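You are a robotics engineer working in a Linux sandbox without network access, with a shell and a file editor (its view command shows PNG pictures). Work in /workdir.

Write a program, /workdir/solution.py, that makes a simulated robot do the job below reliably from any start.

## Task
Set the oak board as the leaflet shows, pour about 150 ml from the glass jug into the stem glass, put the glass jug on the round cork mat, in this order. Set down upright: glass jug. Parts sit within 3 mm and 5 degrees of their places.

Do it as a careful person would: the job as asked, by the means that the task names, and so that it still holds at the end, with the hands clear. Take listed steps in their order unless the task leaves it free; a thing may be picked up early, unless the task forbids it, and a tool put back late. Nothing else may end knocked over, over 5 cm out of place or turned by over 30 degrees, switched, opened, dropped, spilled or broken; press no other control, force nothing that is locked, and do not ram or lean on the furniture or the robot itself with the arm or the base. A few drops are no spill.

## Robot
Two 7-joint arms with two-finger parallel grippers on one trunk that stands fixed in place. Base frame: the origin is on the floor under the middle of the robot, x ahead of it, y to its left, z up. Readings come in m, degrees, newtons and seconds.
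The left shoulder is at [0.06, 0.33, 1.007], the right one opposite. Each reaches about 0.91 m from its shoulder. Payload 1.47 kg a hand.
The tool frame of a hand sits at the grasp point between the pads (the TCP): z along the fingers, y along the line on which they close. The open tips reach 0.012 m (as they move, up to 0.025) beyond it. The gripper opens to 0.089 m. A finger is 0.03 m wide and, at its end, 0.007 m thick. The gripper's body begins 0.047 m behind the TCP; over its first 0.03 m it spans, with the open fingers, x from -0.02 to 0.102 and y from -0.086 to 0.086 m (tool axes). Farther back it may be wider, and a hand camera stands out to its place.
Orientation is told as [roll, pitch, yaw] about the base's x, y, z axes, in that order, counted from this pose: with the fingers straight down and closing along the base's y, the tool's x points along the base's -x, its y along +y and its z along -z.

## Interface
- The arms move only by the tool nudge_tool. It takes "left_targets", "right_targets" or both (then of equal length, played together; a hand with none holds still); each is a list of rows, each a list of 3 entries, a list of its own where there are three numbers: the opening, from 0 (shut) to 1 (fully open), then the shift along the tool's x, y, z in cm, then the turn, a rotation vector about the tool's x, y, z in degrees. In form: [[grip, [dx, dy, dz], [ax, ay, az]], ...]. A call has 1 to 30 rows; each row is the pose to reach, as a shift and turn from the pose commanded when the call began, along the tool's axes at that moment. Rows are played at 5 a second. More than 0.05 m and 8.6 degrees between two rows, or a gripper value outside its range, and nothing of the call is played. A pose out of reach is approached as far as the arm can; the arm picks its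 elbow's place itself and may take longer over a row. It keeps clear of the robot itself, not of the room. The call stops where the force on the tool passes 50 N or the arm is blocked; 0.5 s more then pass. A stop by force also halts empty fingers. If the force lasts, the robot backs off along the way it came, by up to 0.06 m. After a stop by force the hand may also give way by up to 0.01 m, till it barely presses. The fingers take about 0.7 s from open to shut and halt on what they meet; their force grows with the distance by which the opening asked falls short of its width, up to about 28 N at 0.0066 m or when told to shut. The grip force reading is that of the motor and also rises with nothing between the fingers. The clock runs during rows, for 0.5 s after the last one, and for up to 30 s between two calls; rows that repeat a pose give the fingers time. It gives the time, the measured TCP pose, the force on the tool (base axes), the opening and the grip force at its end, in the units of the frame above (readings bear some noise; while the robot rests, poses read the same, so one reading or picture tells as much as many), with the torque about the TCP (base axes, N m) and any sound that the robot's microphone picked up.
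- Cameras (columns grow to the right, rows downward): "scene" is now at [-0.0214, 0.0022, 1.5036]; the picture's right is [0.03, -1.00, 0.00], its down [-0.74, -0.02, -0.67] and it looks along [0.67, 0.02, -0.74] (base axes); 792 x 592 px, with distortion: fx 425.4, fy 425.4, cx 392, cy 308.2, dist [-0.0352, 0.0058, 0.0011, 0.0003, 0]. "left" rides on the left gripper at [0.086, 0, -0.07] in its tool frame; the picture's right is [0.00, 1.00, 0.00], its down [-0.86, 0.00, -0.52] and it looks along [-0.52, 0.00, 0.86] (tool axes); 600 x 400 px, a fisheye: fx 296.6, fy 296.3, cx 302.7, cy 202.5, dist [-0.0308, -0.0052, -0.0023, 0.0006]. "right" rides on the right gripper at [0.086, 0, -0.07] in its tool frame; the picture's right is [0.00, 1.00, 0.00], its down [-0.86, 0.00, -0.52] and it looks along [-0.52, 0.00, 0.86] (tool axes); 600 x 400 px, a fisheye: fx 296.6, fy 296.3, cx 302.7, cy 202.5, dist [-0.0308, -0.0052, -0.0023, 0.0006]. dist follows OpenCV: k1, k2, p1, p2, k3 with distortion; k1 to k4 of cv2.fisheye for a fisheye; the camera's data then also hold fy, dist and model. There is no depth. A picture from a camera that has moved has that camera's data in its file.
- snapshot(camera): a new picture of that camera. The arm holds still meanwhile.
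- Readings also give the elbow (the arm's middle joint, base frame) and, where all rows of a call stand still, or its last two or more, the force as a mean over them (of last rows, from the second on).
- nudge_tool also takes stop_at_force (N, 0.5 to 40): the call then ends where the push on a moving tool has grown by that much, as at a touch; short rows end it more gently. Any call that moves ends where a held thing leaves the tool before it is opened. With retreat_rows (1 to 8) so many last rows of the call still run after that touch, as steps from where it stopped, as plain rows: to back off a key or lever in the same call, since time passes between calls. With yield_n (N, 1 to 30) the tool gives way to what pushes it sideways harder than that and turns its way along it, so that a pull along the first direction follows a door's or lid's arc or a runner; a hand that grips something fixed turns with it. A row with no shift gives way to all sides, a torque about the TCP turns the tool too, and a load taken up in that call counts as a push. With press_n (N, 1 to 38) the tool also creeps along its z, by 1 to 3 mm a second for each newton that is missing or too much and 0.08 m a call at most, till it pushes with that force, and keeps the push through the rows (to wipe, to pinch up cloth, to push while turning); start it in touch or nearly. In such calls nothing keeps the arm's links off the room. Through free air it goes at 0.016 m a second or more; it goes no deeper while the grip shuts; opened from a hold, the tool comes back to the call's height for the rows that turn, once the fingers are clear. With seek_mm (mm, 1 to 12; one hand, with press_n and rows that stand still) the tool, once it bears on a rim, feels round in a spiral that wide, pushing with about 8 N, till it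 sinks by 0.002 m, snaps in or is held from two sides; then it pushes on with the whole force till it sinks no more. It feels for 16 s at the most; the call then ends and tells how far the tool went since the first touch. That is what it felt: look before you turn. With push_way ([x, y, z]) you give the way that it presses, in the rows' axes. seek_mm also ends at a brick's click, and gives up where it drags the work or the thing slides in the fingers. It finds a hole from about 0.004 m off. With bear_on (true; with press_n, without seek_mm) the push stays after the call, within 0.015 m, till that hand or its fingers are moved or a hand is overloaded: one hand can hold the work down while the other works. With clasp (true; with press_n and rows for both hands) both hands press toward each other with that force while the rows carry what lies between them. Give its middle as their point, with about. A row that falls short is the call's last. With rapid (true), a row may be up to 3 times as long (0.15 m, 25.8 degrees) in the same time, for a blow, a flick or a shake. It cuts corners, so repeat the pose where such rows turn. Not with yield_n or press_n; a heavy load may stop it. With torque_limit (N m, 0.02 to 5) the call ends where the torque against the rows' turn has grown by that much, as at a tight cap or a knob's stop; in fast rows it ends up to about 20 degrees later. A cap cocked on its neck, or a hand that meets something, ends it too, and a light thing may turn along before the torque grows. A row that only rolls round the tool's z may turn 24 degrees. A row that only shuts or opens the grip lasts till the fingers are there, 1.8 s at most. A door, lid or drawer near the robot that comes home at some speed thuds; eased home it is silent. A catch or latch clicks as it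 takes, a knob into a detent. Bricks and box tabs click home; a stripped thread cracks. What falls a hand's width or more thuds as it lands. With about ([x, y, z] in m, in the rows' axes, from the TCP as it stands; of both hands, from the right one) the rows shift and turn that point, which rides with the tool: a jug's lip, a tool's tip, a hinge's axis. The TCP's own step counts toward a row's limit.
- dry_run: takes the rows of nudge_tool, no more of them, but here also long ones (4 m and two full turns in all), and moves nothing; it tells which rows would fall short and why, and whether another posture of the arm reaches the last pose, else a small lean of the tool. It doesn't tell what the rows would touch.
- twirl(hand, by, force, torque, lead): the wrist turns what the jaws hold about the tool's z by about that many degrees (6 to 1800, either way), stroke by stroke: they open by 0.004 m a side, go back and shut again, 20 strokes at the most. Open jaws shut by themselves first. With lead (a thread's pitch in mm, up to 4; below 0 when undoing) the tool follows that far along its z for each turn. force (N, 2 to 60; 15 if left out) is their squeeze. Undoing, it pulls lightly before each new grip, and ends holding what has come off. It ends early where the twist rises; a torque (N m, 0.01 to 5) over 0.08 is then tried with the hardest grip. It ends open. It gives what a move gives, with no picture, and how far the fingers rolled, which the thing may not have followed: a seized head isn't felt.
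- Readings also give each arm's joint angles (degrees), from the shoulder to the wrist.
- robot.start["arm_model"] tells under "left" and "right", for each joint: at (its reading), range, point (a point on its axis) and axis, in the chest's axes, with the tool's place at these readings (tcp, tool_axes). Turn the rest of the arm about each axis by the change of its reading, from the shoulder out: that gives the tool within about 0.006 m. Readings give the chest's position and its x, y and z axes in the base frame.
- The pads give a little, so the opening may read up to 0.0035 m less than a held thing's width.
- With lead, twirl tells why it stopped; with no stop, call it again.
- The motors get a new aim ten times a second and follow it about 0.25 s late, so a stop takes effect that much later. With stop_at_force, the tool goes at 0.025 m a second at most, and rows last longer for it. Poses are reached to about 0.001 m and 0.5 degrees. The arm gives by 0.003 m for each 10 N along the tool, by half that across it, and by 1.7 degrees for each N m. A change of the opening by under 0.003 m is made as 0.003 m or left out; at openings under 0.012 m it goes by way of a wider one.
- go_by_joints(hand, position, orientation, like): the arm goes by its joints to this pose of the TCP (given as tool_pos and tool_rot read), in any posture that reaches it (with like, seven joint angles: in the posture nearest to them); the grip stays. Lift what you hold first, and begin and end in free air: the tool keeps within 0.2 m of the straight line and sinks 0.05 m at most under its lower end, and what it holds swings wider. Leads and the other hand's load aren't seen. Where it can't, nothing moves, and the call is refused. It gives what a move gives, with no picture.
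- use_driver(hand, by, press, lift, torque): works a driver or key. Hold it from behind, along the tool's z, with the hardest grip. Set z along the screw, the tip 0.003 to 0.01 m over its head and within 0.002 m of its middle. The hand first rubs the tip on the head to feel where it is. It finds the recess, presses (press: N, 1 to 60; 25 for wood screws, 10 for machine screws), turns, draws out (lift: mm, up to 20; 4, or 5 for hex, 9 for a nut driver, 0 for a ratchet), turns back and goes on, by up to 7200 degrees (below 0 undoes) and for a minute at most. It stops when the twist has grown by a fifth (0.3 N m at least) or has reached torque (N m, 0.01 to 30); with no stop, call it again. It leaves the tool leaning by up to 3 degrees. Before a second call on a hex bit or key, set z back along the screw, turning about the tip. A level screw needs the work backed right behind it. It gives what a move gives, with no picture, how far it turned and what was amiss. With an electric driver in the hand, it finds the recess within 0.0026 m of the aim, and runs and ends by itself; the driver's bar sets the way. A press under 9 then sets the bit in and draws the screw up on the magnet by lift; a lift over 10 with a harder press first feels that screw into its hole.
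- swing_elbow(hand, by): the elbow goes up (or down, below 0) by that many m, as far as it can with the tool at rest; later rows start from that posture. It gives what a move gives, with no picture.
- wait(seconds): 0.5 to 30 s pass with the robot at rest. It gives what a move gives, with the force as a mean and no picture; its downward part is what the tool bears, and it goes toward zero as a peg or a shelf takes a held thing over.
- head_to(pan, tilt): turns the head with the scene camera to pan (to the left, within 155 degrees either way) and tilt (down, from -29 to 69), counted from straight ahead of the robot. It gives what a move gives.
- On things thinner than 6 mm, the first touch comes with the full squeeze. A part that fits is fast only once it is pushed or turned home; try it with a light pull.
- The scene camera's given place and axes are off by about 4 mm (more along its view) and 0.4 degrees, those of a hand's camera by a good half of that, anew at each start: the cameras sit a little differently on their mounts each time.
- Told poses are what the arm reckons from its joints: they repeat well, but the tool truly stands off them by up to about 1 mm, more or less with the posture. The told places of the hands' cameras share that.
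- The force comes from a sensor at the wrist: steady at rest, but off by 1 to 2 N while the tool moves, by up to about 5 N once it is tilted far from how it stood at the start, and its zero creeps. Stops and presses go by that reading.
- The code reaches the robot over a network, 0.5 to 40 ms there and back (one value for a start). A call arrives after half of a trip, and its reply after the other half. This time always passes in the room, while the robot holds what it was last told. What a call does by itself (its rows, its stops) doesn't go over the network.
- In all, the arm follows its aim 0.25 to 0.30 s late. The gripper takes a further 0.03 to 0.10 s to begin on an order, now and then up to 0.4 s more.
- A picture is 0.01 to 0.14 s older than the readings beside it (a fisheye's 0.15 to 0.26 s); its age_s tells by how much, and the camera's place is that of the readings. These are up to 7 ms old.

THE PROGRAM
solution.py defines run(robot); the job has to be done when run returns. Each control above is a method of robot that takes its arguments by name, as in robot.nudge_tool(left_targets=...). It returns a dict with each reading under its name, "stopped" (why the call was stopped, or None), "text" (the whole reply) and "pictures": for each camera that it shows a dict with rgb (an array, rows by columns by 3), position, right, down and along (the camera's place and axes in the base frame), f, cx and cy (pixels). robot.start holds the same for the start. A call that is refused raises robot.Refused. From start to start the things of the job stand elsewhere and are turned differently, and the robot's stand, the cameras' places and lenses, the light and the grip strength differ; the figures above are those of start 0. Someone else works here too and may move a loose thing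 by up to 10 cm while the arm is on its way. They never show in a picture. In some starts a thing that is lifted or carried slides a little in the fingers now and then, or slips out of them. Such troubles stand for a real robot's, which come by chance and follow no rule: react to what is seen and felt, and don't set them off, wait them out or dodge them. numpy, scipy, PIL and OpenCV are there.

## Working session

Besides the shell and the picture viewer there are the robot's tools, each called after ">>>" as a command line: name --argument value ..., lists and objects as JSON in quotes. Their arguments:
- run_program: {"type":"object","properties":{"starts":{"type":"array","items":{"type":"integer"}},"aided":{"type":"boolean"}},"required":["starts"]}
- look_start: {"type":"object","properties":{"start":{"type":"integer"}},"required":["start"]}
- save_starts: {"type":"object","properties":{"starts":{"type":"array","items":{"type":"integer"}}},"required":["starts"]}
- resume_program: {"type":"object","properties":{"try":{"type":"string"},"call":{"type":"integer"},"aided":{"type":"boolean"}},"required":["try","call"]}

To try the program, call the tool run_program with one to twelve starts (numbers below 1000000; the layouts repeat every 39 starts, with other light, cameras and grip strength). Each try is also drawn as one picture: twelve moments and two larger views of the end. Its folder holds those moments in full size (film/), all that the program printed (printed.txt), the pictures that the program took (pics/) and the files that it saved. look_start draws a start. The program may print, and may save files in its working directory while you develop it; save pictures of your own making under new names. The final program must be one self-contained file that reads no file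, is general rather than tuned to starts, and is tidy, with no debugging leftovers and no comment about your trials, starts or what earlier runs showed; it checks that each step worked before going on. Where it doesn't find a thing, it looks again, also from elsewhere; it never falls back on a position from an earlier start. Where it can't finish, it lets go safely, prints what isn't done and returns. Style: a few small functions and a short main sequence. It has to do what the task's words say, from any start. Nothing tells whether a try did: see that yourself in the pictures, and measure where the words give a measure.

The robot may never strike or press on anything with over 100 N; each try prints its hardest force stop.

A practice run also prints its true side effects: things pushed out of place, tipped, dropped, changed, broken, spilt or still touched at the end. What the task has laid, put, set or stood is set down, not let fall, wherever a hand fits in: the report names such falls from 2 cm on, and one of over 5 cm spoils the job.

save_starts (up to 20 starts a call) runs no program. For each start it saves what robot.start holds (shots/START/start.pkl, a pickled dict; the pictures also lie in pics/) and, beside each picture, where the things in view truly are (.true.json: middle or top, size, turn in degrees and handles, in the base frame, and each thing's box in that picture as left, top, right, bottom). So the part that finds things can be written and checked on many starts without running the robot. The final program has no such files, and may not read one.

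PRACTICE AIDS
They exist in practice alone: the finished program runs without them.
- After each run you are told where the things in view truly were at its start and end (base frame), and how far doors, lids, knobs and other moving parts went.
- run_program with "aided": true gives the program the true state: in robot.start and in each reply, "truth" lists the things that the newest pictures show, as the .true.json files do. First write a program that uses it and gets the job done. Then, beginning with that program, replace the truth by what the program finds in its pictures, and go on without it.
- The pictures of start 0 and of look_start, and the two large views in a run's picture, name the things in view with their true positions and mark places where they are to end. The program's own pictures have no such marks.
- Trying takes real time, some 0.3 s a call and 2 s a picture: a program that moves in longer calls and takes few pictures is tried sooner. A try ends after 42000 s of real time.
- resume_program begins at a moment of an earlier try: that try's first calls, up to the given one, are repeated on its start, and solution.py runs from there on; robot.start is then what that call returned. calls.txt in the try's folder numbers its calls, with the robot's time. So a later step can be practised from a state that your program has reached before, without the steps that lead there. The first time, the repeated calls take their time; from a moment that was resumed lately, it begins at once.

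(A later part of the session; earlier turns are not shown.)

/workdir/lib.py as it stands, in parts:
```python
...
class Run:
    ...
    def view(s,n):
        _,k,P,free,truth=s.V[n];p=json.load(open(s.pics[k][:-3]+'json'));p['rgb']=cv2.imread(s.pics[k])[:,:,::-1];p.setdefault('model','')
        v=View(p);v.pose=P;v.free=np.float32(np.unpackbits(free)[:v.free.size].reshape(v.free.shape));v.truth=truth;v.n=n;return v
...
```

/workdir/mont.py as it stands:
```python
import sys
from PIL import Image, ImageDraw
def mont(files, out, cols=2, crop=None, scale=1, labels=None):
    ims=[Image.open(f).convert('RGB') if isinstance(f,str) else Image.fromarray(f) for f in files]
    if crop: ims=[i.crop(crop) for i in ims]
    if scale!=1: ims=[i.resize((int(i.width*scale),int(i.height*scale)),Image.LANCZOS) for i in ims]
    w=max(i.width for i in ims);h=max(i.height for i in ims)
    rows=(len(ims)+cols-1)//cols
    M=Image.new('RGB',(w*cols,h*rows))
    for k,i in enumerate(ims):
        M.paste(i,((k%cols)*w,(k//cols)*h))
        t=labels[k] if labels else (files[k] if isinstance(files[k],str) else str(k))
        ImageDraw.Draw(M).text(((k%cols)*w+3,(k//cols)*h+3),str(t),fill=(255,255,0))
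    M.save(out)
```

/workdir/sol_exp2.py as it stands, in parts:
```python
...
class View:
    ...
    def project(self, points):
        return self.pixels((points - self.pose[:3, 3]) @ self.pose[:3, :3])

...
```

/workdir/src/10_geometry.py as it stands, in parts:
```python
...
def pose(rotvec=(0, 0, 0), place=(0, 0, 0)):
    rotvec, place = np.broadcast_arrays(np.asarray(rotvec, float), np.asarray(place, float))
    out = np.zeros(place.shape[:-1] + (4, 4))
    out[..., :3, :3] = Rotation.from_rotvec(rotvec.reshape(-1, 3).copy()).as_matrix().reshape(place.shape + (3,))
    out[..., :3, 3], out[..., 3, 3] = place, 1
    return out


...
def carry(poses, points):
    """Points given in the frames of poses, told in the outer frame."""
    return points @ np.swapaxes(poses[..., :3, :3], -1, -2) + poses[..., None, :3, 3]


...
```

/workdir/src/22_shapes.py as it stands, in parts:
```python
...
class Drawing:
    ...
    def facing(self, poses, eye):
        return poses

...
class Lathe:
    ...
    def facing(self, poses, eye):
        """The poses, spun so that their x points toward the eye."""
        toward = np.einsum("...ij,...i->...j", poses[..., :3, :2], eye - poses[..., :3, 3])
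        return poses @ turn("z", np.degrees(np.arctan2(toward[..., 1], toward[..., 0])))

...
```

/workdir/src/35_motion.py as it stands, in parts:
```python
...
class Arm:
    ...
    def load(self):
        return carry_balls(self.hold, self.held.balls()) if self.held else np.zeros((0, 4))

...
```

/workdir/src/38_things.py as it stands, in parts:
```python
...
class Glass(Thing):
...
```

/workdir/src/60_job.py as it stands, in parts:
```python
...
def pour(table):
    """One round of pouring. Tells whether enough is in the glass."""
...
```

>>> run_program --starts '[5,10,15,21]' --aided true

```text
start 5: the program ran to its end; ended at 511 s after 295 calls; force stops 0; side effects: serve jug is still touched; picture: runs/023_start5/film.png
truly, at the start (base frame, m): oak board middle [0.665, -0.063, 0.752], turned -88.0 degrees; stem glass middle [0.633, 0.412, 0.833], turned 43.0 degrees; jar of sesame seeds middle [0.556, -0.501, 0.79], turned 127.0 degrees; jar of hemp seeds middle [0.484, -0.471, 0.79], turned 0.0 degrees; jar of chia seeds middle [0.654, -0.333, 0.79], turned 26.0 degrees; covered dish of goji berries middle [0.574, -0.39, 0.77], turned -123.0 degrees; garnish strawberry middle [0.53, -0.268, 0.757], turned -75.0 degrees; wooden seed scoop middle [0.48, -0.371, 0.762], turned 89.0 degrees; red paper straw middle [0.699, 0.254, 0.759], turned 133.0 degrees; green paper straw middle [0.672, 0.283, 0.759], turned 133.0 degrees; glass jug middle [0.535, 0.32, 0.808], turned 133.0 degrees; round cork mat top [0.48, -0.044, 0.748], turned -88.0 degrees
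truly, at the end (base frame, m): oak board middle [0.665, -0.063, 0.752], turned -88.0 degrees; stem glass middle [0.661, 0.037, 0.835], turned 134.0 degrees; jar of sesame seeds middle [0.556, -0.501, 0.79], turned 127.0 degrees; jar of hemp seeds middle [0.484, -0.471, 0.79], turned 0.0 degrees; jar of chia seeds middle [0.654, -0.333, 0.79], turned 26.0 degrees; covered dish of goji berries middle [0.574, -0.39, 0.77], turned -123.0 degrees; garnish strawberry middle [0.53, -0.268, 0.757], turned -75.0 degrees; wooden seed scoop middle [0.48, -0.371, 0.762], turned 89.0 degrees; green paper straw middle [0.672, 0.283, 0.759], turned 133.0 degrees; glass jug middle [0.459, -0.041, 0.844], turned 77.0 degrees; round cork mat middle [0.48, -0.044, 0.744], turned -88.0 degrees; dark grey board middle [0.57, -0.4, 0.749], turned -90.0 degrees; serving leaflet middle [0.892, -0.08, 0.873], turned -89.0 degrees; dark grey board middle [0.63, 0.327, 0.749], turned 43.0 degrees
Trouble: the glass does not go down
Trouble: the cork mat was not seen in its place
Trouble: the cork mat was not seen in its place
Trouble: the cork mat was not seen in its place
Trouble: the cork mat was not seen in its place
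Trouble: the cork mat was not seen in its place
Not done: put the jug on the cork mat

start 10: the program ran to its end; ended at 484 s after 285 calls; force stops 0; side effects: none; picture: runs/023_start10/film.png
truly, at the start (base frame, m): oak board middle [0.642, -0.036, 0.752], turned -89.0 degrees; stem glass middle [0.713, 0.386, 0.833], turned 3.0 degrees; jar of sesame seeds middle [0.594, -0.41, 0.79], turned 103.0 degrees; jar of hemp seeds middle [0.339, -0.477, 0.76], turned 98.0 degrees; jar of chia seeds middle [0.597, -0.288, 0.79], turned 116.0 degrees; covered dish of goji berries middle [0.524, -0.309, 0.77], turned -69.0 degrees; garnish strawberry middle [0.618, -0.465, 0.761], turned -89.0 degrees; wooden seed scoop middle [0.436, -0.373, 0.762], turned 94.0 degrees; red paper straw middle [0.663, 0.221, 0.759], turned 93.0 degrees; green paper straw middle [0.661, 0.261, 0.759], turned 93.0 degrees; glass jug middle [0.579, 0.378, 0.808], turned 93.0 degrees; round cork mat top [0.441, 0.014, 0.748], turned -99.0 degrees
truly, at the end (base frame, m): oak board middle [0.642, -0.036, 0.752], turned -89.0 degrees; stem glass middle [0.641, 0.063, 0.835], turned -27.0 degrees; jar of sesame seeds middle [0.594, -0.41, 0.79], turned 103.0 degrees; jar of hemp seeds middle [0.339, -0.477, 0.76], turned 98.0 degrees; jar of chia seeds middle [0.597, -0.288, 0.79], turned 116.0 degrees; covered dish of goji berries middle [0.524, -0.309, 0.77], turned -69.0 degrees; garnish strawberry middle [0.618, -0.465, 0.761], turned -89.0 degrees; wooden seed scoop middle [0.436, -0.373, 0.762], turned 94.0 degrees; red paper straw middle [0.663, 0.221, 0.759], turned 93.0 degrees; green paper straw middle [0.661, 0.261, 0.759], turned 93.0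 degrees; glass jug middle [0.426, 0.027, 0.808], turned 52.0 degrees; round cork mat top [0.441, 0.014, 0.748], turned -99.0 degrees; dark grey board middle [0.528, -0.393, 0.749], turned -85.0 degrees; dark grey board middle [0.657, 0.322, 0.749], turned 3.0 degrees
Trouble: the board was not seen in its place
Trouble: the board was not seen in its place
Trouble: the cork mat was not seen in its place
Trouble: the cork mat was not seen in its place
Done.

start 15: the program ran to its end; ended at 201 s after 128 calls; force stops 0; side effects: serve glass is still touched; picture: runs/023_start15/film.png
truly, at the start (base frame, m): oak board middle [0.569, 0.011, 0.752], turned -87.0 degrees; stem glass middle [0.469, 0.448, 0.833], turned 53.0 degrees; jar of sesame seeds middle [0.525, -0.335, 0.79], turned 147.0 degrees; jar of hemp seeds middle [0.535, -0.263, 0.79], turned -73.0 degrees; jar of chia seeds middle [0.393, -0.388, 0.79], turned 32.0 degrees; covered dish of goji berries middle [0.447, -0.275, 0.77], turned -115.0 degrees; garnish strawberry middle [0.409, -0.179, 0.761], turned 92.0 degrees; wooden seed scoop middle [0.375, -0.268, 0.762], turned 90.0 degrees; red paper straw middle [0.561, 0.303, 0.759], turned 143.0 degrees; green paper straw middle [0.529, 0.327, 0.759], turned 143.0 degrees; glass jug middle [0.388, 0.341, 0.808], turned 143.0 degrees; round cork mat top [0.388, 0.014, 0.748], turned -75.0 degrees
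truly, at the end (base frame, m): oak board middle [0.569, 0.011, 0.752], turned -87.0 degrees; stem glass middle [0.563, 0.109, 0.835], turned 36.0 degrees; jar of sesame seeds middle [0.525, -0.335, 0.79], turned 147.0 degrees; jar of hemp seeds middle [0.535, -0.263, 0.79], turned -73.0 degrees; jar of chia seeds middle [0.393, -0.388, 0.79], turned 32.0 degrees; covered dish of goji berries middle [0.447, -0.275, 0.77], turned -115.0 degrees; garnish strawberry middle [0.409, -0.179, 0.761], turned 92.0 degrees; wooden seed scoop middle [0.375, -0.268, 0.762], turned 90.0 degrees; red paper straw middle [0.561, 0.303, 0.759], turned 143.0 degrees; green paper straw middle [0.529, 0.327, 0.759], turned 143.0 degrees; glass jug middle [0.388, 0.341, 0.808], turned 143.0 degrees; round cork mat top [0.388, 0.014, 0.748], turned -75.0 degrees; round cork mat middle [0.388, 0.014, 0.744], turned -75.0 degrees; serving leaflet middle [0.779, -0.003, 0.873], turned -90.0 degrees; dark grey board middle [0.48, 0.364, 0.749], turned 53.0 degrees; dark grey board middle [0.465, -0.294, 0.749], turned -88.0 degrees
Trouble: the glass does not go down
Trouble: the glass does not go down
Trouble: the glass does not go down
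Trouble: the glass does not go down
Not done: set the glass, set the red straw, set the green straw, pour 150 ml, put the jug on the cork mat

start 21: the program ran to its end; ended at 531 s after 309 calls; force stops 0; side effects: serve jug is still touched; picture: runs/023_start21/film.png
truly, at the start (base frame, m): oak board middle [0.778, 0.064, 0.752], turned -91.0 degrees; stem glass middle [0.591, 0.468, 0.833], turned 112.0 degrees; jar of sesame seeds middle [0.692, -0.362, 0.79], turned -129.0 degrees; jar of hemp seeds middle [0.687, -0.186, 0.79], turned 55.0 degrees; jar of chia seeds middle [0.586, -0.32, 0.79], turned -20.0 degrees; covered dish of goji berries middle [0.597, -0.126, 0.767], turned 134.0 degrees; garnish strawberry middle [0.645, -0.28, 0.761], turned -67.0 degrees; wooden seed scoop middle [0.598, -0.232, 0.762], turned 95.0 degrees; red paper straw middle [0.762, 0.472, 0.759], turned -158.0 degrees; green paper straw middle [0.725, 0.457, 0.759], turned -158.0 degrees; glass jug middle [0.641, 0.343, 0.808], turned -158.0 degrees; round cork mat top [0.581, -0.008, 0.748], turned -96.0 degrees
truly, at the end (base frame, m): oak board middle [0.778, 0.064, 0.752], turned -91.0 degrees; stem glass middle [0.779, 0.165, 0.835], turned 88.0 degrees; jar of sesame seeds middle [0.692, -0.362, 0.79], turned -129.0 degrees; jar of hemp seeds middle [0.687, -0.186, 0.79], turned 55.0 degrees; jar of chia seeds middle [0.586, -0.32, 0.79], turned -20.0 degrees; covered dish of goji berries middle [0.597, -0.126, 0.767], turned 134.0 degrees; garnish strawberry middle [0.645, -0.28, 0.761], turned -67.0 degrees; wooden seed scoop middle [0.598, -0.232, 0.762], turned 95.0 degrees; red paper straw middle [0.762, 0.472, 0.759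], turned -158.0 degrees; green paper straw middle [0.725, 0.457, 0.759], turned -158.0 degrees; glass jug middle [0.564, 0.003, 0.857], turned 59.0 degrees; round cork mat top [0.581, -0.008, 0.748], turned -96.0 degrees; round cork mat middle [0.581, -0.008, 0.744], turned -96.0 degrees; dark grey board middle [0.691, -0.251, 0.749], turned -84.0 degrees; serving leaflet middle [0.998, 0.081, 0.873], turned -89.0 degrees
Trouble: the cork mat was not seen in its place
Trouble: the cork mat was not seen in its place
Trouble: the cork mat was not seen in its place
Trouble: the cork mat was not seen in its place
Trouble: the cork mat was not seen in its place
Not done: put the jug on the cork mat
```

```bash
cd /workdir && grep -v "find\|as much as" runs/023_start10/log.txt | sed 's/  */ /g' | cut -c1-330 | head -90
```

```text
[41 82] follow glass True score 0.42 share 0.53 err [ 0.4 -0.2 -0. ] tilt 0.2/0 0.1s
[41 82] not seated glass
[41 82] plan glass cost 2.98 left 0.069 pitch 30 camup -0.9 z 0.118 [ 33. 60. -34. 49. -29. 91. -75.] 0.2s
[48 93] follow glass True score 0.17 share 0.54 err [ 0.3 -0.6 -0. ] tilt 0.0/0 0.0s
[51 98] closed 68.4 F 22.9
[58 111] hold err [ 0.6 0.1 -0.3] narrow [ 0.3 -0.2 -0.2] sh 0.44 slid [-0.2 -0.5 -0.2] tilt 0.1/0.0 w 68.4 F 23.6
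[72 125] not seated sesame jar
[72 125] not seated hemp jar
[72 125] not seated chia jar
[72 125] not seated goji dish
[72 125] not seated strawberry
[72 125] not seated scoop
[72 125] not seated glass
[72 125] not seated red straw
[72 125] not seated green straw
[72 125] PRINT Trouble: the board was not seen in its place
[79 136] hold err [-0.1 -0.3 -0.8] narrow [-0.4 -0.6 -0.7] sh 0.44 slid [ 0.4 -0.1 0.3] tilt 0.1/0.0 w 68.4 F 23.2
[93 150] not seated sesame jar
[93 150] not seated hemp jar
[93 150] not seated chia jar
[93 150] not seated goji dish
[93 150] not seated strawberry
[93 150] not seated scoop
[93 150] not seated glass
[93 150] not seated red straw
[93 150] not seated green straw
[93 150] PRINT Trouble: the board was not seen in its place
[100 161] hold err [ 0. 0. -0.8] narrow [-0.2 -0.3 -0.8] sh 0.45 slid [ 0.3 -0.4 0.3] tilt 0.1/0.0 w 68.4 F 23.0
[100 161] anchor [ 1. 0. -0.3] [ 0. -0. 0.] 0.28
[103 164] hold err [ 0.1 -0.1 -0.7] narrow [-0.2 -0.4 -0.6] sh 0.50 slid [ 0.2 -0.2 0.2] tilt 0.1/0.0 w 68.4 F 22.7
[103 164] anchor [1.3 1. 0.1] [ 0. -0. 0.2] 0.51
[105 167] steer off [-0.2 -0.3 0.3] [-0.06, -0.62, -1.14]
[107 170] steer off [ 0.2 -0.1 0.4] [-0.33, -0.58, -1.37]
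[107 170] ENTER True
[109 174] steer off [ 0.5 -0.3 1. ] [-0.02, -0.55, 0.05]
[125 194] anchor [ 1.3 0.5 -0.5] [ 0. -0. 0.1] 0.71
[125 194] anchor [ 0.7 0.7 -0.2] [-0. 0. -0.] 0.62
[125 194] anchor [0.9 1. 0.1] [-0. -0. 0.2] 0.62
[125 194] follow glass True score 0.44 share 0.58 err [-0.3 1.6 0.5] tilt 0.3/0 0.1s
[125 194] SEATS glass [-1.4 0.1 0.6] [ -0. -0. 150.1] err [-1.5 1.7 -0.1] tilt 0.0/0
[136 208] follow jug True score 0.41 share 0.66 err [19.1 0.9 -0.1] tilt 0.4/0 0.0s
[136 208] plan jug cost 2.63 left 0.072 pitch 5 camup 1.0 z 0.069 [ -41. 42. 3. 99. 70. 97. -143.] 0.9s
[143 224] follow jug True score 0.46 share 0.65 err [19.3 0.3 -0.1] tilt 0.0/0 0.0s
[146 229] closed 72.9 F 22.7
[154 250] tilt 0 0.2 [-0.43, -0.82, -4.71] [-0.14, -0.08, 0.0] 0.0729
[155 261] tilt 0 0.2 [-0.43, -0.85, -4.66] [-0.14, -0.08, -0.02] 0.0729
[157 261] [{'name': 'stem glass', 'centre': [0.641, 0.063, 0.835], 'size': [0.069, 0.069, 0.17], 'yaw': -27.0, 'tilt': 0, 'foot_top_z': [0.75, 0.92]}, {'name': 'glass jug', 'centre': [0.534, 0.127, 0.926], 'size': [0.076, 0.113, 0.12], 'yaw': 59.0, 'tilt': 0, 'foot_top_z': [0.866, 0.987]}]
[160 271] tilt 48 48.1 [-0.35, -1.22, -4.78] [-0.13, -0.11, -0.06] 0.0729
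[161 272] tilt 48 48.1 [-0.35, -1.2, -4.74] [-0.11, -0.12, -0.07] 0.0729
[162 274] tilt 48 48.1 [-0.33, -1.18, -4.71] [-0.12, -0.12, -0.06] 0.0729
[164 274] [{'name': 'stem glass', 'centre': [0.641, 0.063, 0.835], 'size': [0.069, 0.069, 0.17], 'yaw': -27.0, 'tilt': 0, 'foot_top_z': [0.75, 0.92]}, {'name': 'glass jug', 'centre': [0.552, 0.117, 0.968], 'size': [0.076, 0.113, 0.12], 'yaw': 59.0, 'tilt': 48, 'foot_top_z': [0.886, 1.051]}]
[165 275] tilt 48 48.1 [-0.32, -1.22, -4.75] [-0.13, -0.11, -0.08] 0.0729
[168 284] tilt 0 0.3 [-0.33, -0.94, -4.43] [-0.09, -0.09, -0.06] 0.0729
[170 284] [{'name': 'stem glass', 'centre': [0.641, 0.063, 0.835], 'size': [0.069, 0.069, 0.17], 'yaw': -27.0, 'tilt': 0, 'foot_top_z': [0.75, 0.92]}, {'name': 'glass jug', 'centre': [0.533, 0.127, 0.926], 'size': [0.076, 0.113, 0.12], 'yaw': 59.0, 'tilt': 0, 'foot_top_z': [0.866, 0.986]}]
[173 295] tilt 56 56.3 [-0.49, -0.73, -4.59] [-0.12, -0.14, -0.02] 0.0729
[174 296] tilt 56 56.3 [-0.49, -0.79, -4.56] [-0.13, -0.14, -0.02] 0.0729
[175 298] tilt 56 56.3 [-0.52, -0.76, -4.57] [-0.11, -0.15, -0.02] 0.0729
[177 298] [{'name': 'stem glass', 'centre': [0.641, 0.063, 0.835], 'size': [0.069, 0.069, 0.17], 'yaw': -27.0, 'tilt': 0, 'foot_top_z': [0.75, 0.92]}, {'name': 'glass jug', 'centre': [0.553, 0.116, 0.973], 'size': [0.076, 0.113, 0.12], 'yaw': 60.0, 'tilt': 56, 'foot_top_z': [0.892, 1.054]}]
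[178 299] tilt 56 56.3 [-0.54, -0.73, -4.56] [-0.14, -0.13, -0.02] 0.0729
[181 308] tilt 0 0.2 [-0.45, -0.92, -4.65] [-0.12, -0.09, 0.0] 0.0729
[183 308] [{'name': 'stem glass', 'centre': [0.641, 0.063, 0.835], 'size': [0.069, 0.069, 0.17], 'yaw': -27.0, 'tilt': 0, 'foot_top_z': [0.75, 0.92]}, {'name': 'glass jug', 'centre': [0.535, 0.128, 0.924], 'size': [0.076, 0.113, 0.12], 'yaw': 55.0, 'tilt': 1, 'foot_top_z': [0.862, 0.985]}]
[186 319] tilt 62 61.8 [-0.61, -1.18, -4.78] [-0.16, -0.12, -0.04] 0.0729
[187 320] tilt 62 61.8 [-0.62, -1.16, -4.77] [-0.14, -0.14, -0.02] 0.0729
[188 322] tilt 62 61.8 [-0.66, -1.13, -4.75] [-0.16, -0.13, -0.01] 0.0729
[190 322] [{'name': 'stem glass', 'centre': [0.641, 0.063, 0.835], 'size': [0.069, 0.069, 0.17], 'yaw': -27.0, 'tilt': 0, 'foot_top_z': [0.75, 0.92]}, {'name': 'glass jug', 'centre': [0.555, 0.117, 0.976], 'size': [0.076, 0.113, 0.12], 'yaw': 58.0, 'tilt': 61, 'foot_top_z': [0.894, 1.058]}]
[191 324] tilt 62 61.8 [-0.68, -1.1, -4.73] [-0.14, -0.14, 0.01] 0.0729
[194 332] tilt 0 0.1 [-0.45, -0.92, -4.49] [-0.12, -0.09, -0.01] 0.0729
[196 332] [{'name': 'stem glass', 'centre': [0.641, 0.063, 0.835], 'size': [0.069, 0.069, 0.17], 'yaw': -27.0, 'tilt': 0, 'foot_top_z': [0.75, 0.92]}, {'name': 'glass jug', 'centre': [0.535, 0.128, 0.924], 'size': [0.076, 0.113, 0.12], 'yaw': 55.0, 'tilt': 1, 'foot_top_z': [0.863, 0.985]}]
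[199 344] tilt 68 68.0 [-0.48, -0.91, -3.72] [-0.1, -0.14, 0.0] 0.0729
[200 345] tilt 68 68.0 [-0.49, -0.93, -3.59] [-0.12, -0.13, -0.01] 0.0729
[201 347] tilt 68 68.0 [-0.48, -0.92, -3.54] [-0.08, -0.14, -0.04] 0.0729
[203 347] [{'name': 'stem glass', 'centre': [0.641, 0.063, 0.835], 'size': [0.069, 0.069, 0.17], 'yaw': -27.0, 'tilt': 0, 'foot_top_z': [0.75, 0.92]}, {'name': 'glass jug', 'centre': [0.558, 0.115, 0.984], 'size': [0.076, 0.113, 0.12], 'yaw': 59.0, 'tilt': 67, 'foot_top_z': [0.905, 1.062]}]
[204 348] tilt 68 68.0 [-0.49, -0.93, -3.51] [-0.1, -0.13, -0.03] 0.0729
[207 357] tilt 0 0.1 [-0.35, -1.23, -3.2] [-0.05, -0.09, -0.05] 0.0729
[209 357] [{'name': 'stem glass', 'centre': [0.641, 0.063, 0.835], 'size': [0.069, 0.069, 0.17], 'yaw': -27.0, 'tilt': 0, 'foot_top_z': [0.75, 0.92]}, {'name': 'glass jug', 'centre': [0.535, 0.129, 0.923], 'size': [0.076, 0.113, 0.12], 'yaw': 55.0, 'tilt': 1, 'foot_top_z': [0.861, 0.984]}]
[212 369] tilt 73 72.8 [-0.33, -0.92, -3.1] [-0.1, -0.12, -0.05] 0.0729
[213 370] tilt 73 72.9 [-0.35, -0.92, -3.0] [-0.08, -0.13, -0.05] 0.0729
[214 372] tilt 73 72.9 [-0.37, -0.95, -3.01] [-0.08, -0.14, -0.04] 0.0729
[216 372] [{'name': 'stem glass', 'centre': [0.641, 0.063, 0.835], 'size': [0.069, 0.069, 0.17], 'yaw': -27.0, 'tilt': 0, 'foot_top_z': [0.75, 0.92]}, {'name': 'glass jug', 'centre': [0.561, 0.114, 0.987], 'size': [0.076, 0.113, 0.12], 'yaw': 59.0, 'tilt': 72, 'foot_top_z': [0.912, 1.063]}]
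[217 374] tilt 73 72.9 [-0.35, -0.97, -3.01] [-0.1, -0.11, -0.07] 0.0729
[220 382] tilt 0 0.3 [-0.51, -1.15, -2.86] [-0.05, -0.1, -0.02] 0.0729
[222 382] [{'name': 'stem glass', 'centre': [0.641, 0.063, 0.835], 'size': [0.069, 0.069, 0.17], 'yaw': -27.0, 'tilt': 0, 'foot_top_z': [0.75, 0.92]}, {'name': 'glass jug', 'centre': [0.534, 0.128, 0.924], 'size': [0.076, 0.113, 0.12], 'yaw': 55.0, 'tilt': 1, 'foot_top_z': [0.863, 0.985]}]
[227 396] hold err [ 3.2 -18.2 6.9] narrow [ 3.2 -18.5 6.4] sh 0.36 SLID [-2.8 -0.4 -0.8] tilt 0.2/1.0 w 72.9 F 22.4
[239 409] PRINT Trouble: the cork mat was not seen in its place
[245 423] hold err [ 3. -17.3 7.5] narrow [ 3.1 -17.6 7.1] sh 0.35 SLID [-2.6 -1.3 -1.4] tilt 0.3/1.0 w 72.9 F 22.0
[257 436] PRINT Trouble: the cork mat was not seen in its place
[263 450] hold err [ 2.9 -18.3 6.9] narrow [ 2.9 -18.5 6.5] sh 0.34 SLID [-2.4 -0.3 -0.8] tilt 0.3/1.0 w 72.9 F 22.0
[263 450] anchor [-0.7 0.4 -0.1] [0. 0. 0.] 0.26
[266 453] hold err [ 2.9 -18.2 7. ] narrow [ 2.9 -18.4 6.8] sh 0.32 SLID [-2.5 -0.4 -1. ] tilt 0.2/1.0 w 72.9 F 21.9
[266 453] anchor [-0.9 0.3 -0.1] [0. 0. 0.] 0.40
```

```bash
cd /workdir && grep -v "find\|as much as" runs/023_start15/log.txt | sed 's/  */ /g' | cut -c1-200 | head -32
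```

```text
[38 75] follow glass True score 0.50 share 0.56 err [0.5 0.2 0.5] tilt 0.3/0 0.1s
[38 75] not seated glass
[38 75] plan glass cost 1.28 left 0.01 pitch 15 camup 1.0 z 0.045 [ -50. 54. 9. 71. 35. 117. -144.] 0.1s
[45 86] follow glass True score 0.40 share 0.73 err [-0.4 1. 0.2] tilt 0.0/0 0.0s
[48 91] closed 10.0 F 28.1
[55 105] hold err [ 4.9 0.5 -3.7] narrow [ 3.6 0.5 -3.1] sh 0.60 SLID [-4.9 -0.1 2.8] tilt 0.2/1.0 w 10.0 F 27.7
[55 105] anchor [ 1.1 -1.6 0.1] [-0. -0.1 -0.1] 0.67
[58 108] hold err [ 5. 0.2 -4.3] narrow [ 3.6 0.3 -3.7] sh 0.57 SLID [-5. 0.2 3.4] tilt 0.4/0.0 w 10.0 F 28.0
[58 108] anchor [ 1.2 -1.2 0.2] [-0. -0. -0.1] 0.72
[60 110] steer off [-0.1 0.3 -0.5] [-1.39, 1.09, -0.87]
[62 114] steer off [-0.2 0.6 0.1] [-1.36, 1.08, -0.89]
[62 114] ENTER True
[64 117] steer off [-0.3 -0.5 6.3] [-1.38, 0.7, 0.53]
[66 119] steer off [-0.3 -0.5 6.3] [-1.28, 0.62, 0.82]
[68 121] steer off [-0.2 -0.4 6.3] [-1.37, 0.63, 0.93]
[68 121] PRINT Trouble: the glass does not go down
[75 132] hold err [ 4.5 0. -3.4] narrow [ 3.4 0.1 -2.8] sh 0.53 SLID [-4.5 0.4 2.5] tilt 0.4/1.0 w 10.0 F 27.9
[75 132] anchor [ 1.3 -1.4 0.4] [-0. -0. -0.1] 0.69
[78 135] hold err [ 4.7 0.5 -3.6] narrow [ 3.2 0.7 -3.2] sh 0.66 SLID [-4.7 -0.2 2.8] tilt 0.2/1.0 w 10.0 F 27.3
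[78 135] anchor [ 1.3 -1.6 0.1] [-0. -0.1 -0.1] 0.72
[80 137] steer off [-0.4 -0.8 -0.1] [-1.32, 1.0, -1.02]
[82 141] steer off [0.1 0.1 0.4] [-1.29, 1.08, -0.92]
[82 141] ENTER True
[84 144] steer off [-0.1 -0. 6.4] [-1.59, 1.05, 0.52]
[86 146] steer off [-0.1 0. 6.3] [-1.23, 1.01, 0.34]
[88 148] steer off [-0.1 -0.1 6.4] [-1.65, 0.68, 1.16]
[88 148] PRINT Trouble: the glass does not go down
[95 159] hold err [ 7.5 0.1 -4. ] narrow [ 6.2 0.3 -3.1] sh 0.41 SLID [-7.5 0.3 3.1] tilt 0.3/1.0 w 10.0 F 27.9
[95 159] anchor [ 1.2 -1.7 0.2] [-0. -0.1 -0.1] 0.67
[98 162] hold err [ 7.2 0.6 -4.2] narrow [ 6.9 0.2 -3.7] sh 0.32 SLID [-7.2 -0.2 3.3] tilt 0.1/1.0 w 10.0 F 28.3
[98 162] anchor [ 1.2 -1.4 -0. ] [-0. -0.1 -0.1] 0.72
[100 164] steer off [-0.2 0.3 -0.1] [-1.44, 0.97, -0.95]
```

```bash
cd /workdir; for s in 5 21; do echo == $s; grep -v "find\|as much as\|not seated\|'name'" runs/023_start$s/log.txt | sed 's/  */ /g' | cut -c1-150 | awk '!/tilt [1-9][0-9] /||(c++%4==3)' | head -44; done; grep "hold" runs/023_start15/log.txt | sed 's/  */ /g' | cut -c1-150 | tail -4
```

```text
== 5
[39 78] follow glass True score 0.52 share 0.57 err [-0.8 1. -0.4] tilt 0.2/0 0.1s
[39 78] plan glass cost 1.84 left 0.01 pitch 15 camup 1.0 z 0.045 [ -44. 64. 14. 56. 48. 105. -127.] 0.1s
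[46 93] follow glass True score 0.40 share 0.67 err [-1.2 1.2 -0.4] tilt 0.0/0 0.0s
[49 97] closed 10.4 F 28.0
[51 102] REFUSED go_by_joints it found no way there; nothing moved
[58 117] hold err [ 1.9 -0.3 -2. ] narrow [ 0.6 -0.1 -1.1] sh 0.63 SLID [-2.6 0.4 0.9] tilt 0.3/2.0 w 10.1 F 27.7
[58 117] anchor [ 0.6 -0.8 -0.8] [ 0. 0. -0.1] 0.82
[61 120] hold err [ 1.6 -0. -2.5] narrow [ 0.2 0.1 -1.5] sh 0.63 SLID [-2.3 0.2 1.4] tilt 0.2/2.0 w 10.1 F 27.3
[61 120] anchor [ 0.8 -0.8 -0.6] [ 0. 0. -0.2] 0.81
[63 123] steer off [-0.2 -0.1 -0.1] [-0.25, -0.06, -1.33]
[65 126] steer off [-0.1 -0. 0.4] [-0.08, -0.11, -1.25]
[65 126] ENTER True
[67 129] steer off [0.1 0.1 5.3] [0.16, 0.18, 0.18]
[69 132] steer off [0.2 0. 5.2] [-0.29, 0.2, 0.26]
[71 134] steer off [0.3 0.1 5.2] [-0.14, -0.11, 0.4]
[71 134] PRINT Trouble: the glass does not go down
[78 146] hold err [ 1.8 -0.1 -2. ] narrow [ 0.5 0. -1. ] sh 0.68 SLID [-2.6 0.2 0.9] tilt 0.1/2.0 w 10.1 F 27.9
[78 146] anchor [ 0.7 -1. -0.5] [ 0. 0. -0.2] 0.83
[81 149] hold err [ 2.2 -0.3 -2.7] narrow [ 0.8 -0.2 -1.7] sh 0.70 SLID [-2.9 0.4 1.6] tilt 0.1/2.0 w 10.1 F 27.7
[81 149] anchor [ 0.5 -1. -0.5] [ 0. 0. -0.2] 0.82
[83 151] steer off [ 0.3 -0.2 0.2] [-0.47, -0.09, -1.24]
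[85 155] steer off [-0.4 0.1 -0.6] [0.01, -0.2, -1.38]
[85 155] ENTER True
[87 158] steer off [ 0.5 -0.2 5.1] [0.3, -0.28, -0.3]
[89 160] steer off [ 0.3 -0.1 5. ] [0.63, -0.1, 0.58]
[105 183] anchor [-0.1 -0.7 -0.3] [0. 0. 0.2] 0.58
[105 183] anchor [ 1.4 -0.6 -0.8] [ 0. -0. -0.1] 0.75
[105 183] anchor [ 0.9 -0.1 -0.6] [ 0. -0. 0.] 0.64
[105 183] follow glass True score 0.42 share 0.62 err [0.8 1. 0.2] tilt 0.3/0 0.1s
[105 183] SEATS glass [0.6 0.1 0.5] [ -0. 0.1 -90.3] err [ 1.4 1. -0.4] tilt 0.1/0
[117 200] follow jug True score 0.53 share 0.74 err [13.3 13.8 -0.5] tilt 0.2/0 0.0s
[117 200] plan jug cost 5.38 left 0.072 pitch 15 camup 1.0 z 0.070 [ -34. 7. -1. 144. 90. 73. -150.] 1.1s
[124 211] follow jug True score 0.42 share 0.66 err [13.4 13.1 -0.5] tilt 0.0/0 0.0s
[127 216] closed 71.1 F 28.1
[135 236] tilt 0 0.2 [-0.57, -0.04, -4.44] [0.07, -0.06, 0.07] 0.0717
[136 247] tilt 0 0.2 [-0.52, -0.07, -4.45] [0.07, -0.06, 0.08] 0.0717
[146 262] tilt 48 47.9 [-0.58, -0.21, -4.39] [0.03, -0.13, 0.05] 0.0717
[149 271] tilt 0 0.2 [-0.5, -0.2, -4.56] [0.04, -0.07, 0.08] 0.0717
[159 286] tilt 56 56.4 [-0.48, -0.2, -4.56] [-0.04, -0.11, 0.05] 0.0717
[162 295] tilt 0 0.1 [-0.55, -0.18, -4.35] [0.03, -0.05, 0.07] 0.0717
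[172 311] tilt 62 61.8 [-0.56, -0.2, -3.62] [0.04, -0.14, 0.08] 0.0717
[175 319] tilt 0 0.2 [-0.41, 0.17, -3.85] [-0.01, -0.05, 0.07] 0.072
[185 336] tilt 68 68.0 [-0.57, -0.21, -3.37] [0.02, -0.14, 0.05] 0.072
[188 344] tilt 0 0.6 [-0.49, -0.03, -3.34] [0.06, -0.07, 0.06] 0.072
== 21
[42 81] follow glass True score 0.48 share 0.58 err [-0.4 0. -0.3] tilt 0.2/0 0.1s
[42 81] plan glass cost 2.74 left 0.069 pitch 30 camup 0.9 z 0.118 [-37. -1. 4. 155. -44. -39. 21.] 0.2s
[49 94] follow glass True score 0.35 share 0.61 err [-1.5 0.3 -0.3] tilt 0.0/0 0.0s
[52 99] closed 67.9 F 22.1
[60 114] hold err [ 0.1 -1. -0.5] narrow [-0. -1.2 -0.6] sh 0.48 SLID [-1.1 0.9 -0.7] tilt 0.0/0.0 w 67.5 F 20.3
[60 114] anchor [ 0.2 -0.9 0. ] [ 0. 0. -0.2] 0.80
[63 117] hold err [ 0.3 -0.6 -0.3] narrow [-0. -0.3 -0.6] sh 0.47 SLID [-1.3 0.4 -0.8] tilt 0.1/0.0 w 67.5 F 20.0
[63 117] anchor [ 0.6 -1. 0.4] [ 0. -0. -0.3] 0.79
[65 119] steer off [-0.1 0.1 0.1] [-0.07, -0.38, -0.85]
[67 123] steer off [ 0.5 -0.4 0.4] [0.02, -0.37, -1.04]
[67 123] ENTER True
[69 126] steer off [-0.7 0.2 1.8] [0.1, -0.34, 0.38]
[84 145] anchor [-0.3 -0.9 -0.8] [-0. 0.1 -0.1] 0.64
[84 145] anchor [ 0.7 -0.6 0.8] [ 0. 0. -0.3] 0.70
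[84 145] anchor [ 0.5 -0.6 -0.1] [ 0. 0. -0.2] 0.60
[84 145] follow glass True score 0.47 share 0.63 err [0.9 1. 0.1] tilt 0.2/0 0.1s
[84 145] SEATS glass [ 0.8 -0.7 0.9] [ 0.1 -0. 164.7] err [ 1.8 0.1 -0.7] tilt 0.0/0
[96 161] follow jug True score 0.56 share 0.62 err [-7.7 18.5 -0. ] tilt 0.4/0 0.0s
[96 161] plan jug cost 3.02 left 0.072 pitch 15 camup 1.0 z 0.070 [ -40. 17. 7. 130. 95. 66. -146.] 0.7s
[96 161] plan jug cost 2.70 left 0.074 pitch 90 camup -0.0 z 0.105 [ -1. 20. -3. 89. 1. 72. 138.] 0.6s
[102 178] follow jug True score 0.37 share 0.62 err [-7.8 19. 0.1] tilt 0.0/0 0.0s
[105 183] closed 75.3 F 21.9
[112 203] hold err [17.4 9.9 -1.6] narrow [17.5 9.9 -1.4] sh 0.74 SLID [0.4 0.2 1.5] tilt 0.0/0.0 w 74.5 F 20.8
[115 206] hold err [16.2 9.9 -1.7] narrow [16.4 10. -1.5] sh 0.74 SLID [1.6 0.2 1.6] tilt 0.1/1.0 w 74.5 F 21.5
[117 211] steer off [0.1 0.2 3.4] [0.15, 0.0, -2.35]
[132 231] follow jug True score 0.55 share 0.69 err [15.8 10.6 -0.1] tilt 0.2/0 0.0s
[132 231] plan jug cost 2.86 left 0.072 pitch 15 camup 1.0 z 0.070 [ -47. 20. 13. 126. 89. 67. -144.] 0.8s
[139 242] follow jug True score 0.53 share 0.76 err [16.1 10.4 -0.2] tilt 0.0/0 0.0s
[142 247] closed 73.3 F 22.0
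[150 267] tilt 0 0.2 [-0.05, -0.03, -3.43] [0.1, 0.03, -0.03] 0.0733
[151 278] tilt 0 0.2 [-0.04, -0.02, -3.42] [0.09, 0.03, -0.02] 0.0733
[161 292] tilt 48 47.8 [0.05, 0.26, -3.42] [0.12, -0.05, -0.04] 0.0733
[164 301] tilt 0 0.1 [0.08, -0.09, -3.47] [0.09, 0.04, -0.03] 0.0733
[174 316] tilt 56 55.8 [-0.04, -0.06, -3.58] [0.12, -0.06, -0.02] 0.0733
[177 325] tilt 0 0.0 [0.02, -0.25, -3.39] [0.11, 0.04, -0.01] 0.0733
[187 340] tilt 62 61.9 [-0.27, 0.34, -3.3] [0.07, -0.08, 0.0] 0.0733
[190 349] tilt 0 0.1 [-0.17, -0.41, -2.96] [0.12, 0.03, 0.04] 0.0733
[200 365] tilt 68 67.8 [-0.09, -0.02, -2.54] [0.12, -0.07, -0.01] 0.0733
[203 374] tilt 0 0.4 [0.07, -0.14, -2.49] [0.1, 0.05, -0.02] 0.0733
[213 390] tilt 73 72.8 [-0.11, -0.14, -2.24] [0.11, -0.06, 0.01] 0.0733
[216 398] tilt 0 0.3 [0.15, -0.29, -2.41] [0.05, 0.01, -0.02] 0.0733
[223 412] hold err [ 1.1 -18.4 4.4] narrow [ 1.1 -18.3 4.1] sh 0.39 slid [-0. 0. 0.1] tilt 0.3/1.0 w 73.3 F 21.7
[236 427] PRINT Trouble: the cork mat was not seen in its place
[242 441] hold err [ 0.9 -18.4 4.7] narrow [ 0.8 -18.3 4.4] sh 0.34 slid [ 0.2 0. -0.2] tilt 0.0/1.0 w 73.3 F 21.5
[95 159] hold err [ 7.5 0.1 -4. ] narrow [ 6.2 0.3 -3.1] sh 0.41 SLID [-7.5 0.3 3.1] tilt 0.3/1.0 w 10.0 F 27.9
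[98 162] hold err [ 7.2 0.6 -4.2] narrow [ 6.9 0.2 -3.7] sh 0.32 SLID [-7.2 -0.2 3.3] tilt 0.1/1.0 w 10.0 F 28.3
[115 185] hold err [ 7.1 -0.1 -4.7] narrow [ 5.7 -0. -3.7] sh 0.48 SLID [-7.1 0.5 3.8] tilt 0.1/1.0 w 10.0 F 27.5
[118 188] hold err [ 6.7 0.6 -4.4] narrow [ 5.2 0.7 -3.5] sh 0.44 SLID [-6.7 -0.2 3.5] tilt 0.4/1.0 w 10.0 F 27.8
```

```bash
cd /workdir && cat > q.py <<'EOF'
from lib import *
ims=[];lab=[]
for s in (10,21):
    R=Run(f'023_start{s}');S=pickle.load(open(R.dir+'/pour.pkl','rb'))
    for i in (12,13,16,17,20,21):
        t,n,P,J,G=S[i];ims.append(np.uint8(R.view(n).rgb));lab.append(f'{s} {t} {n}')
mont(ims,'v/a.png',4,labels=lab)
EOF
python3 q.py
```

```text
(no output)
```

View /workdir/v/a.png

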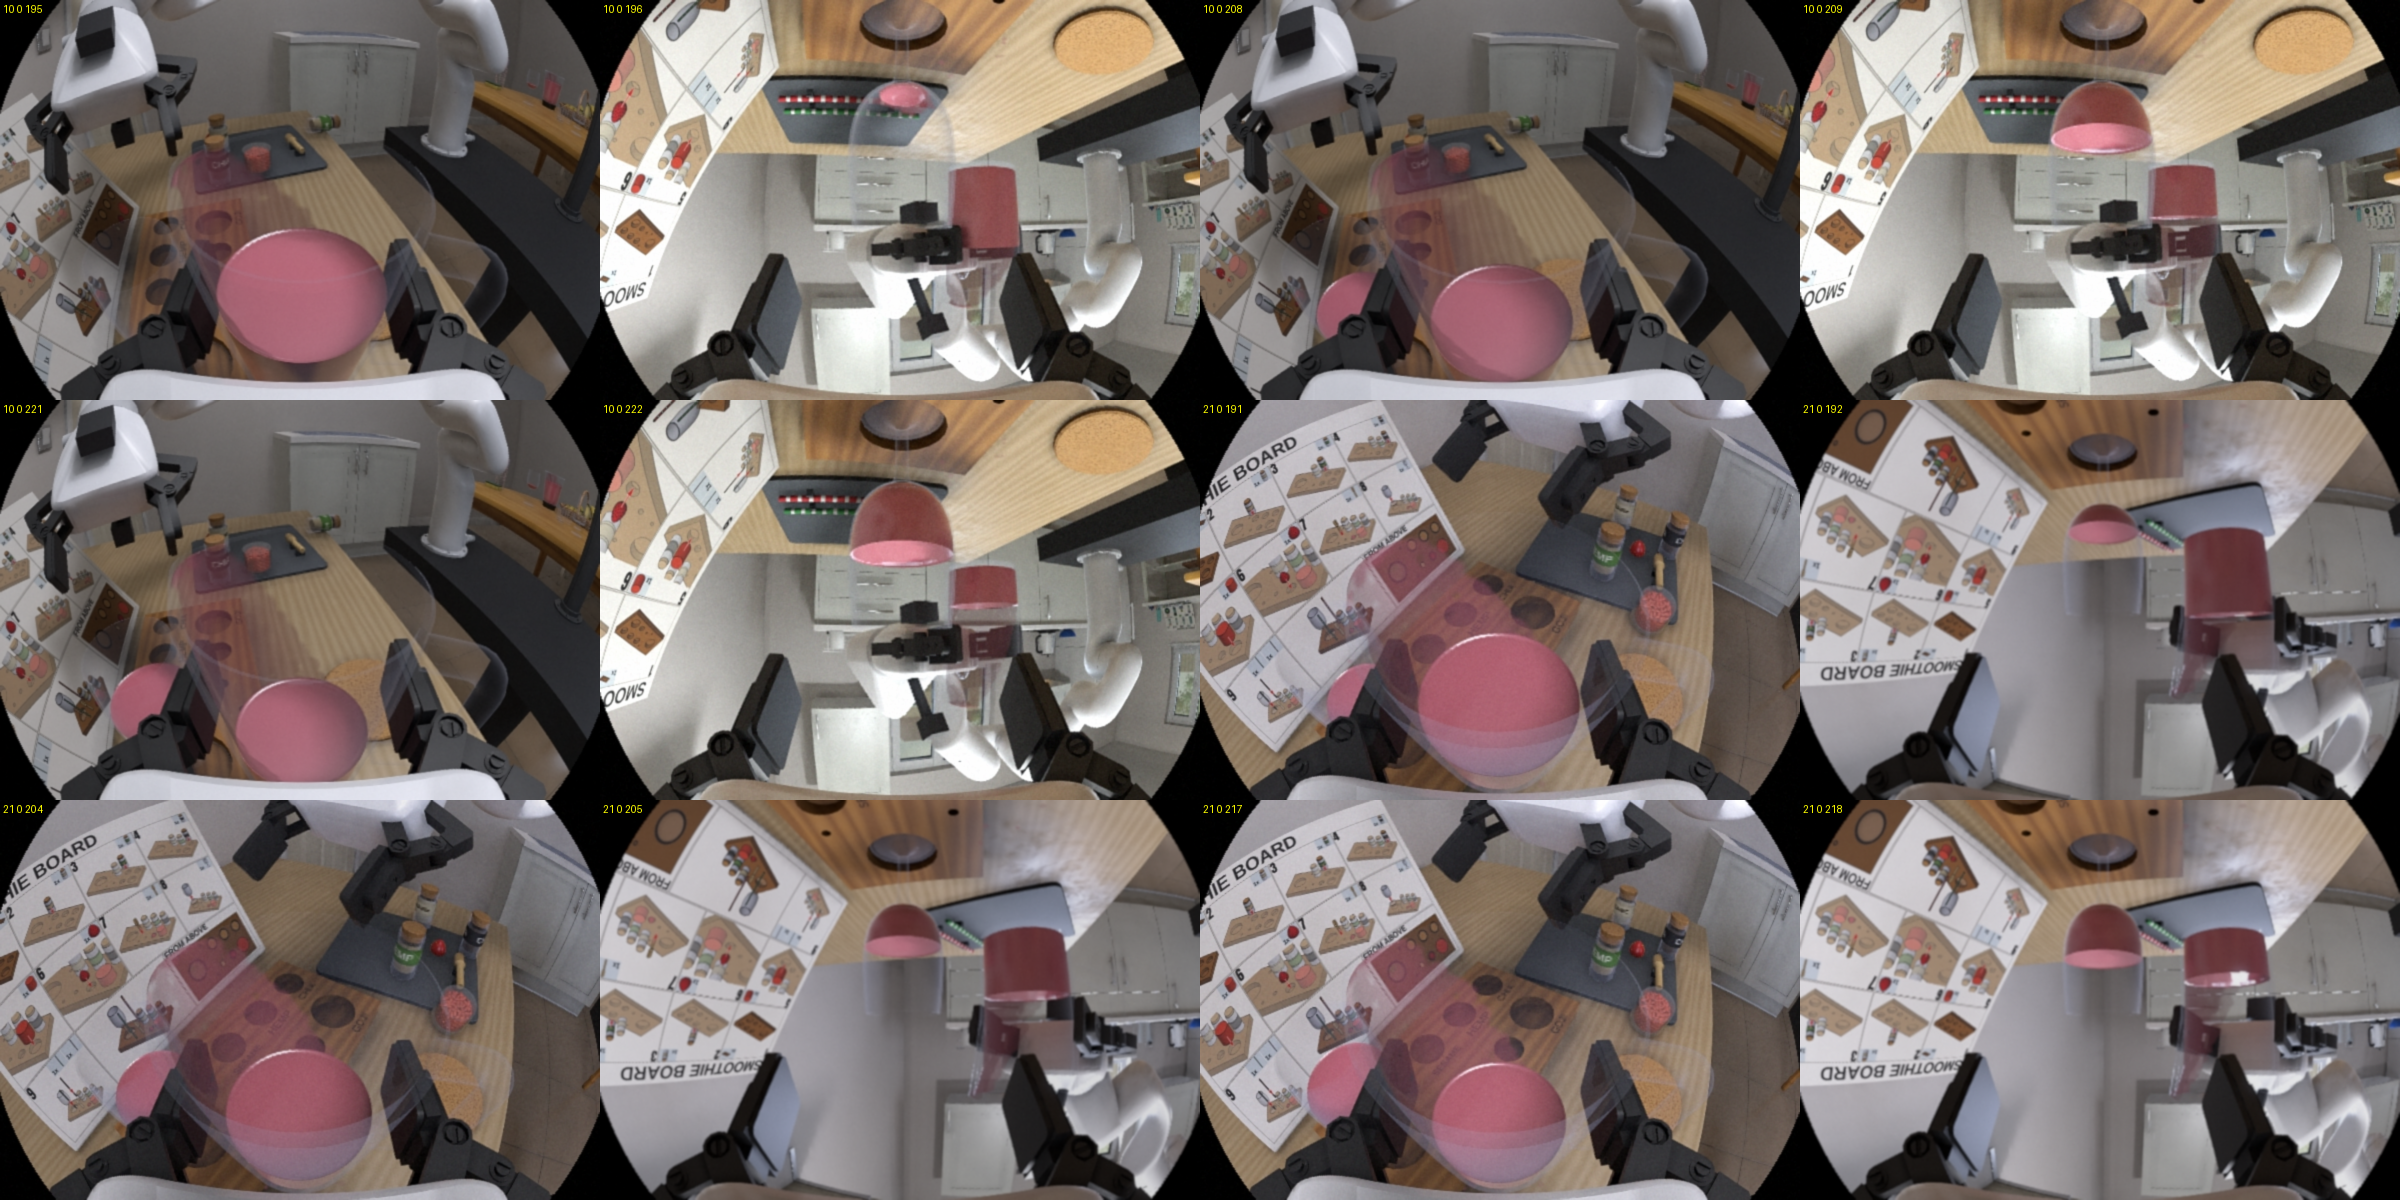

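```bash
cd /workdir; cat > q.py <<'EOF'
from lib import *
ims=[];lab=[]
def rect(v,G,S=4,w=.16,z0=.06,z1=.27):
    # picture resampled onto the vertical plane through the glass axis
    F=Glass.shape.facing(G,v.pose[:3,3]);y,z=np.meshgrid(np.arange(-w/2,w/2,.001/S),np.arange(z1,z0,-.001/S))
    return np.uint8(cv2.remap(v.rgb,np.float32(v.project(carry(F,np.stack([0*y,y,z],-1)))),None,cv2.INTER_CUBIC).clip(0,255))
for s in (10,21,5):
    R=Run(f'023_start{s}');S=pickle.load(open(R.dir+'/pour.pkl','rb'))
    for i in (11,15,19,21):
        t,n,P,J,G=S[i];ims.append(rect(R.view(n),G,2.5));lab.append(f'{s} {t} {n}')
mont(ims,'v/a.png',4,labels=lab)
EOF
python3 q.py
```

```text
(no output)
```

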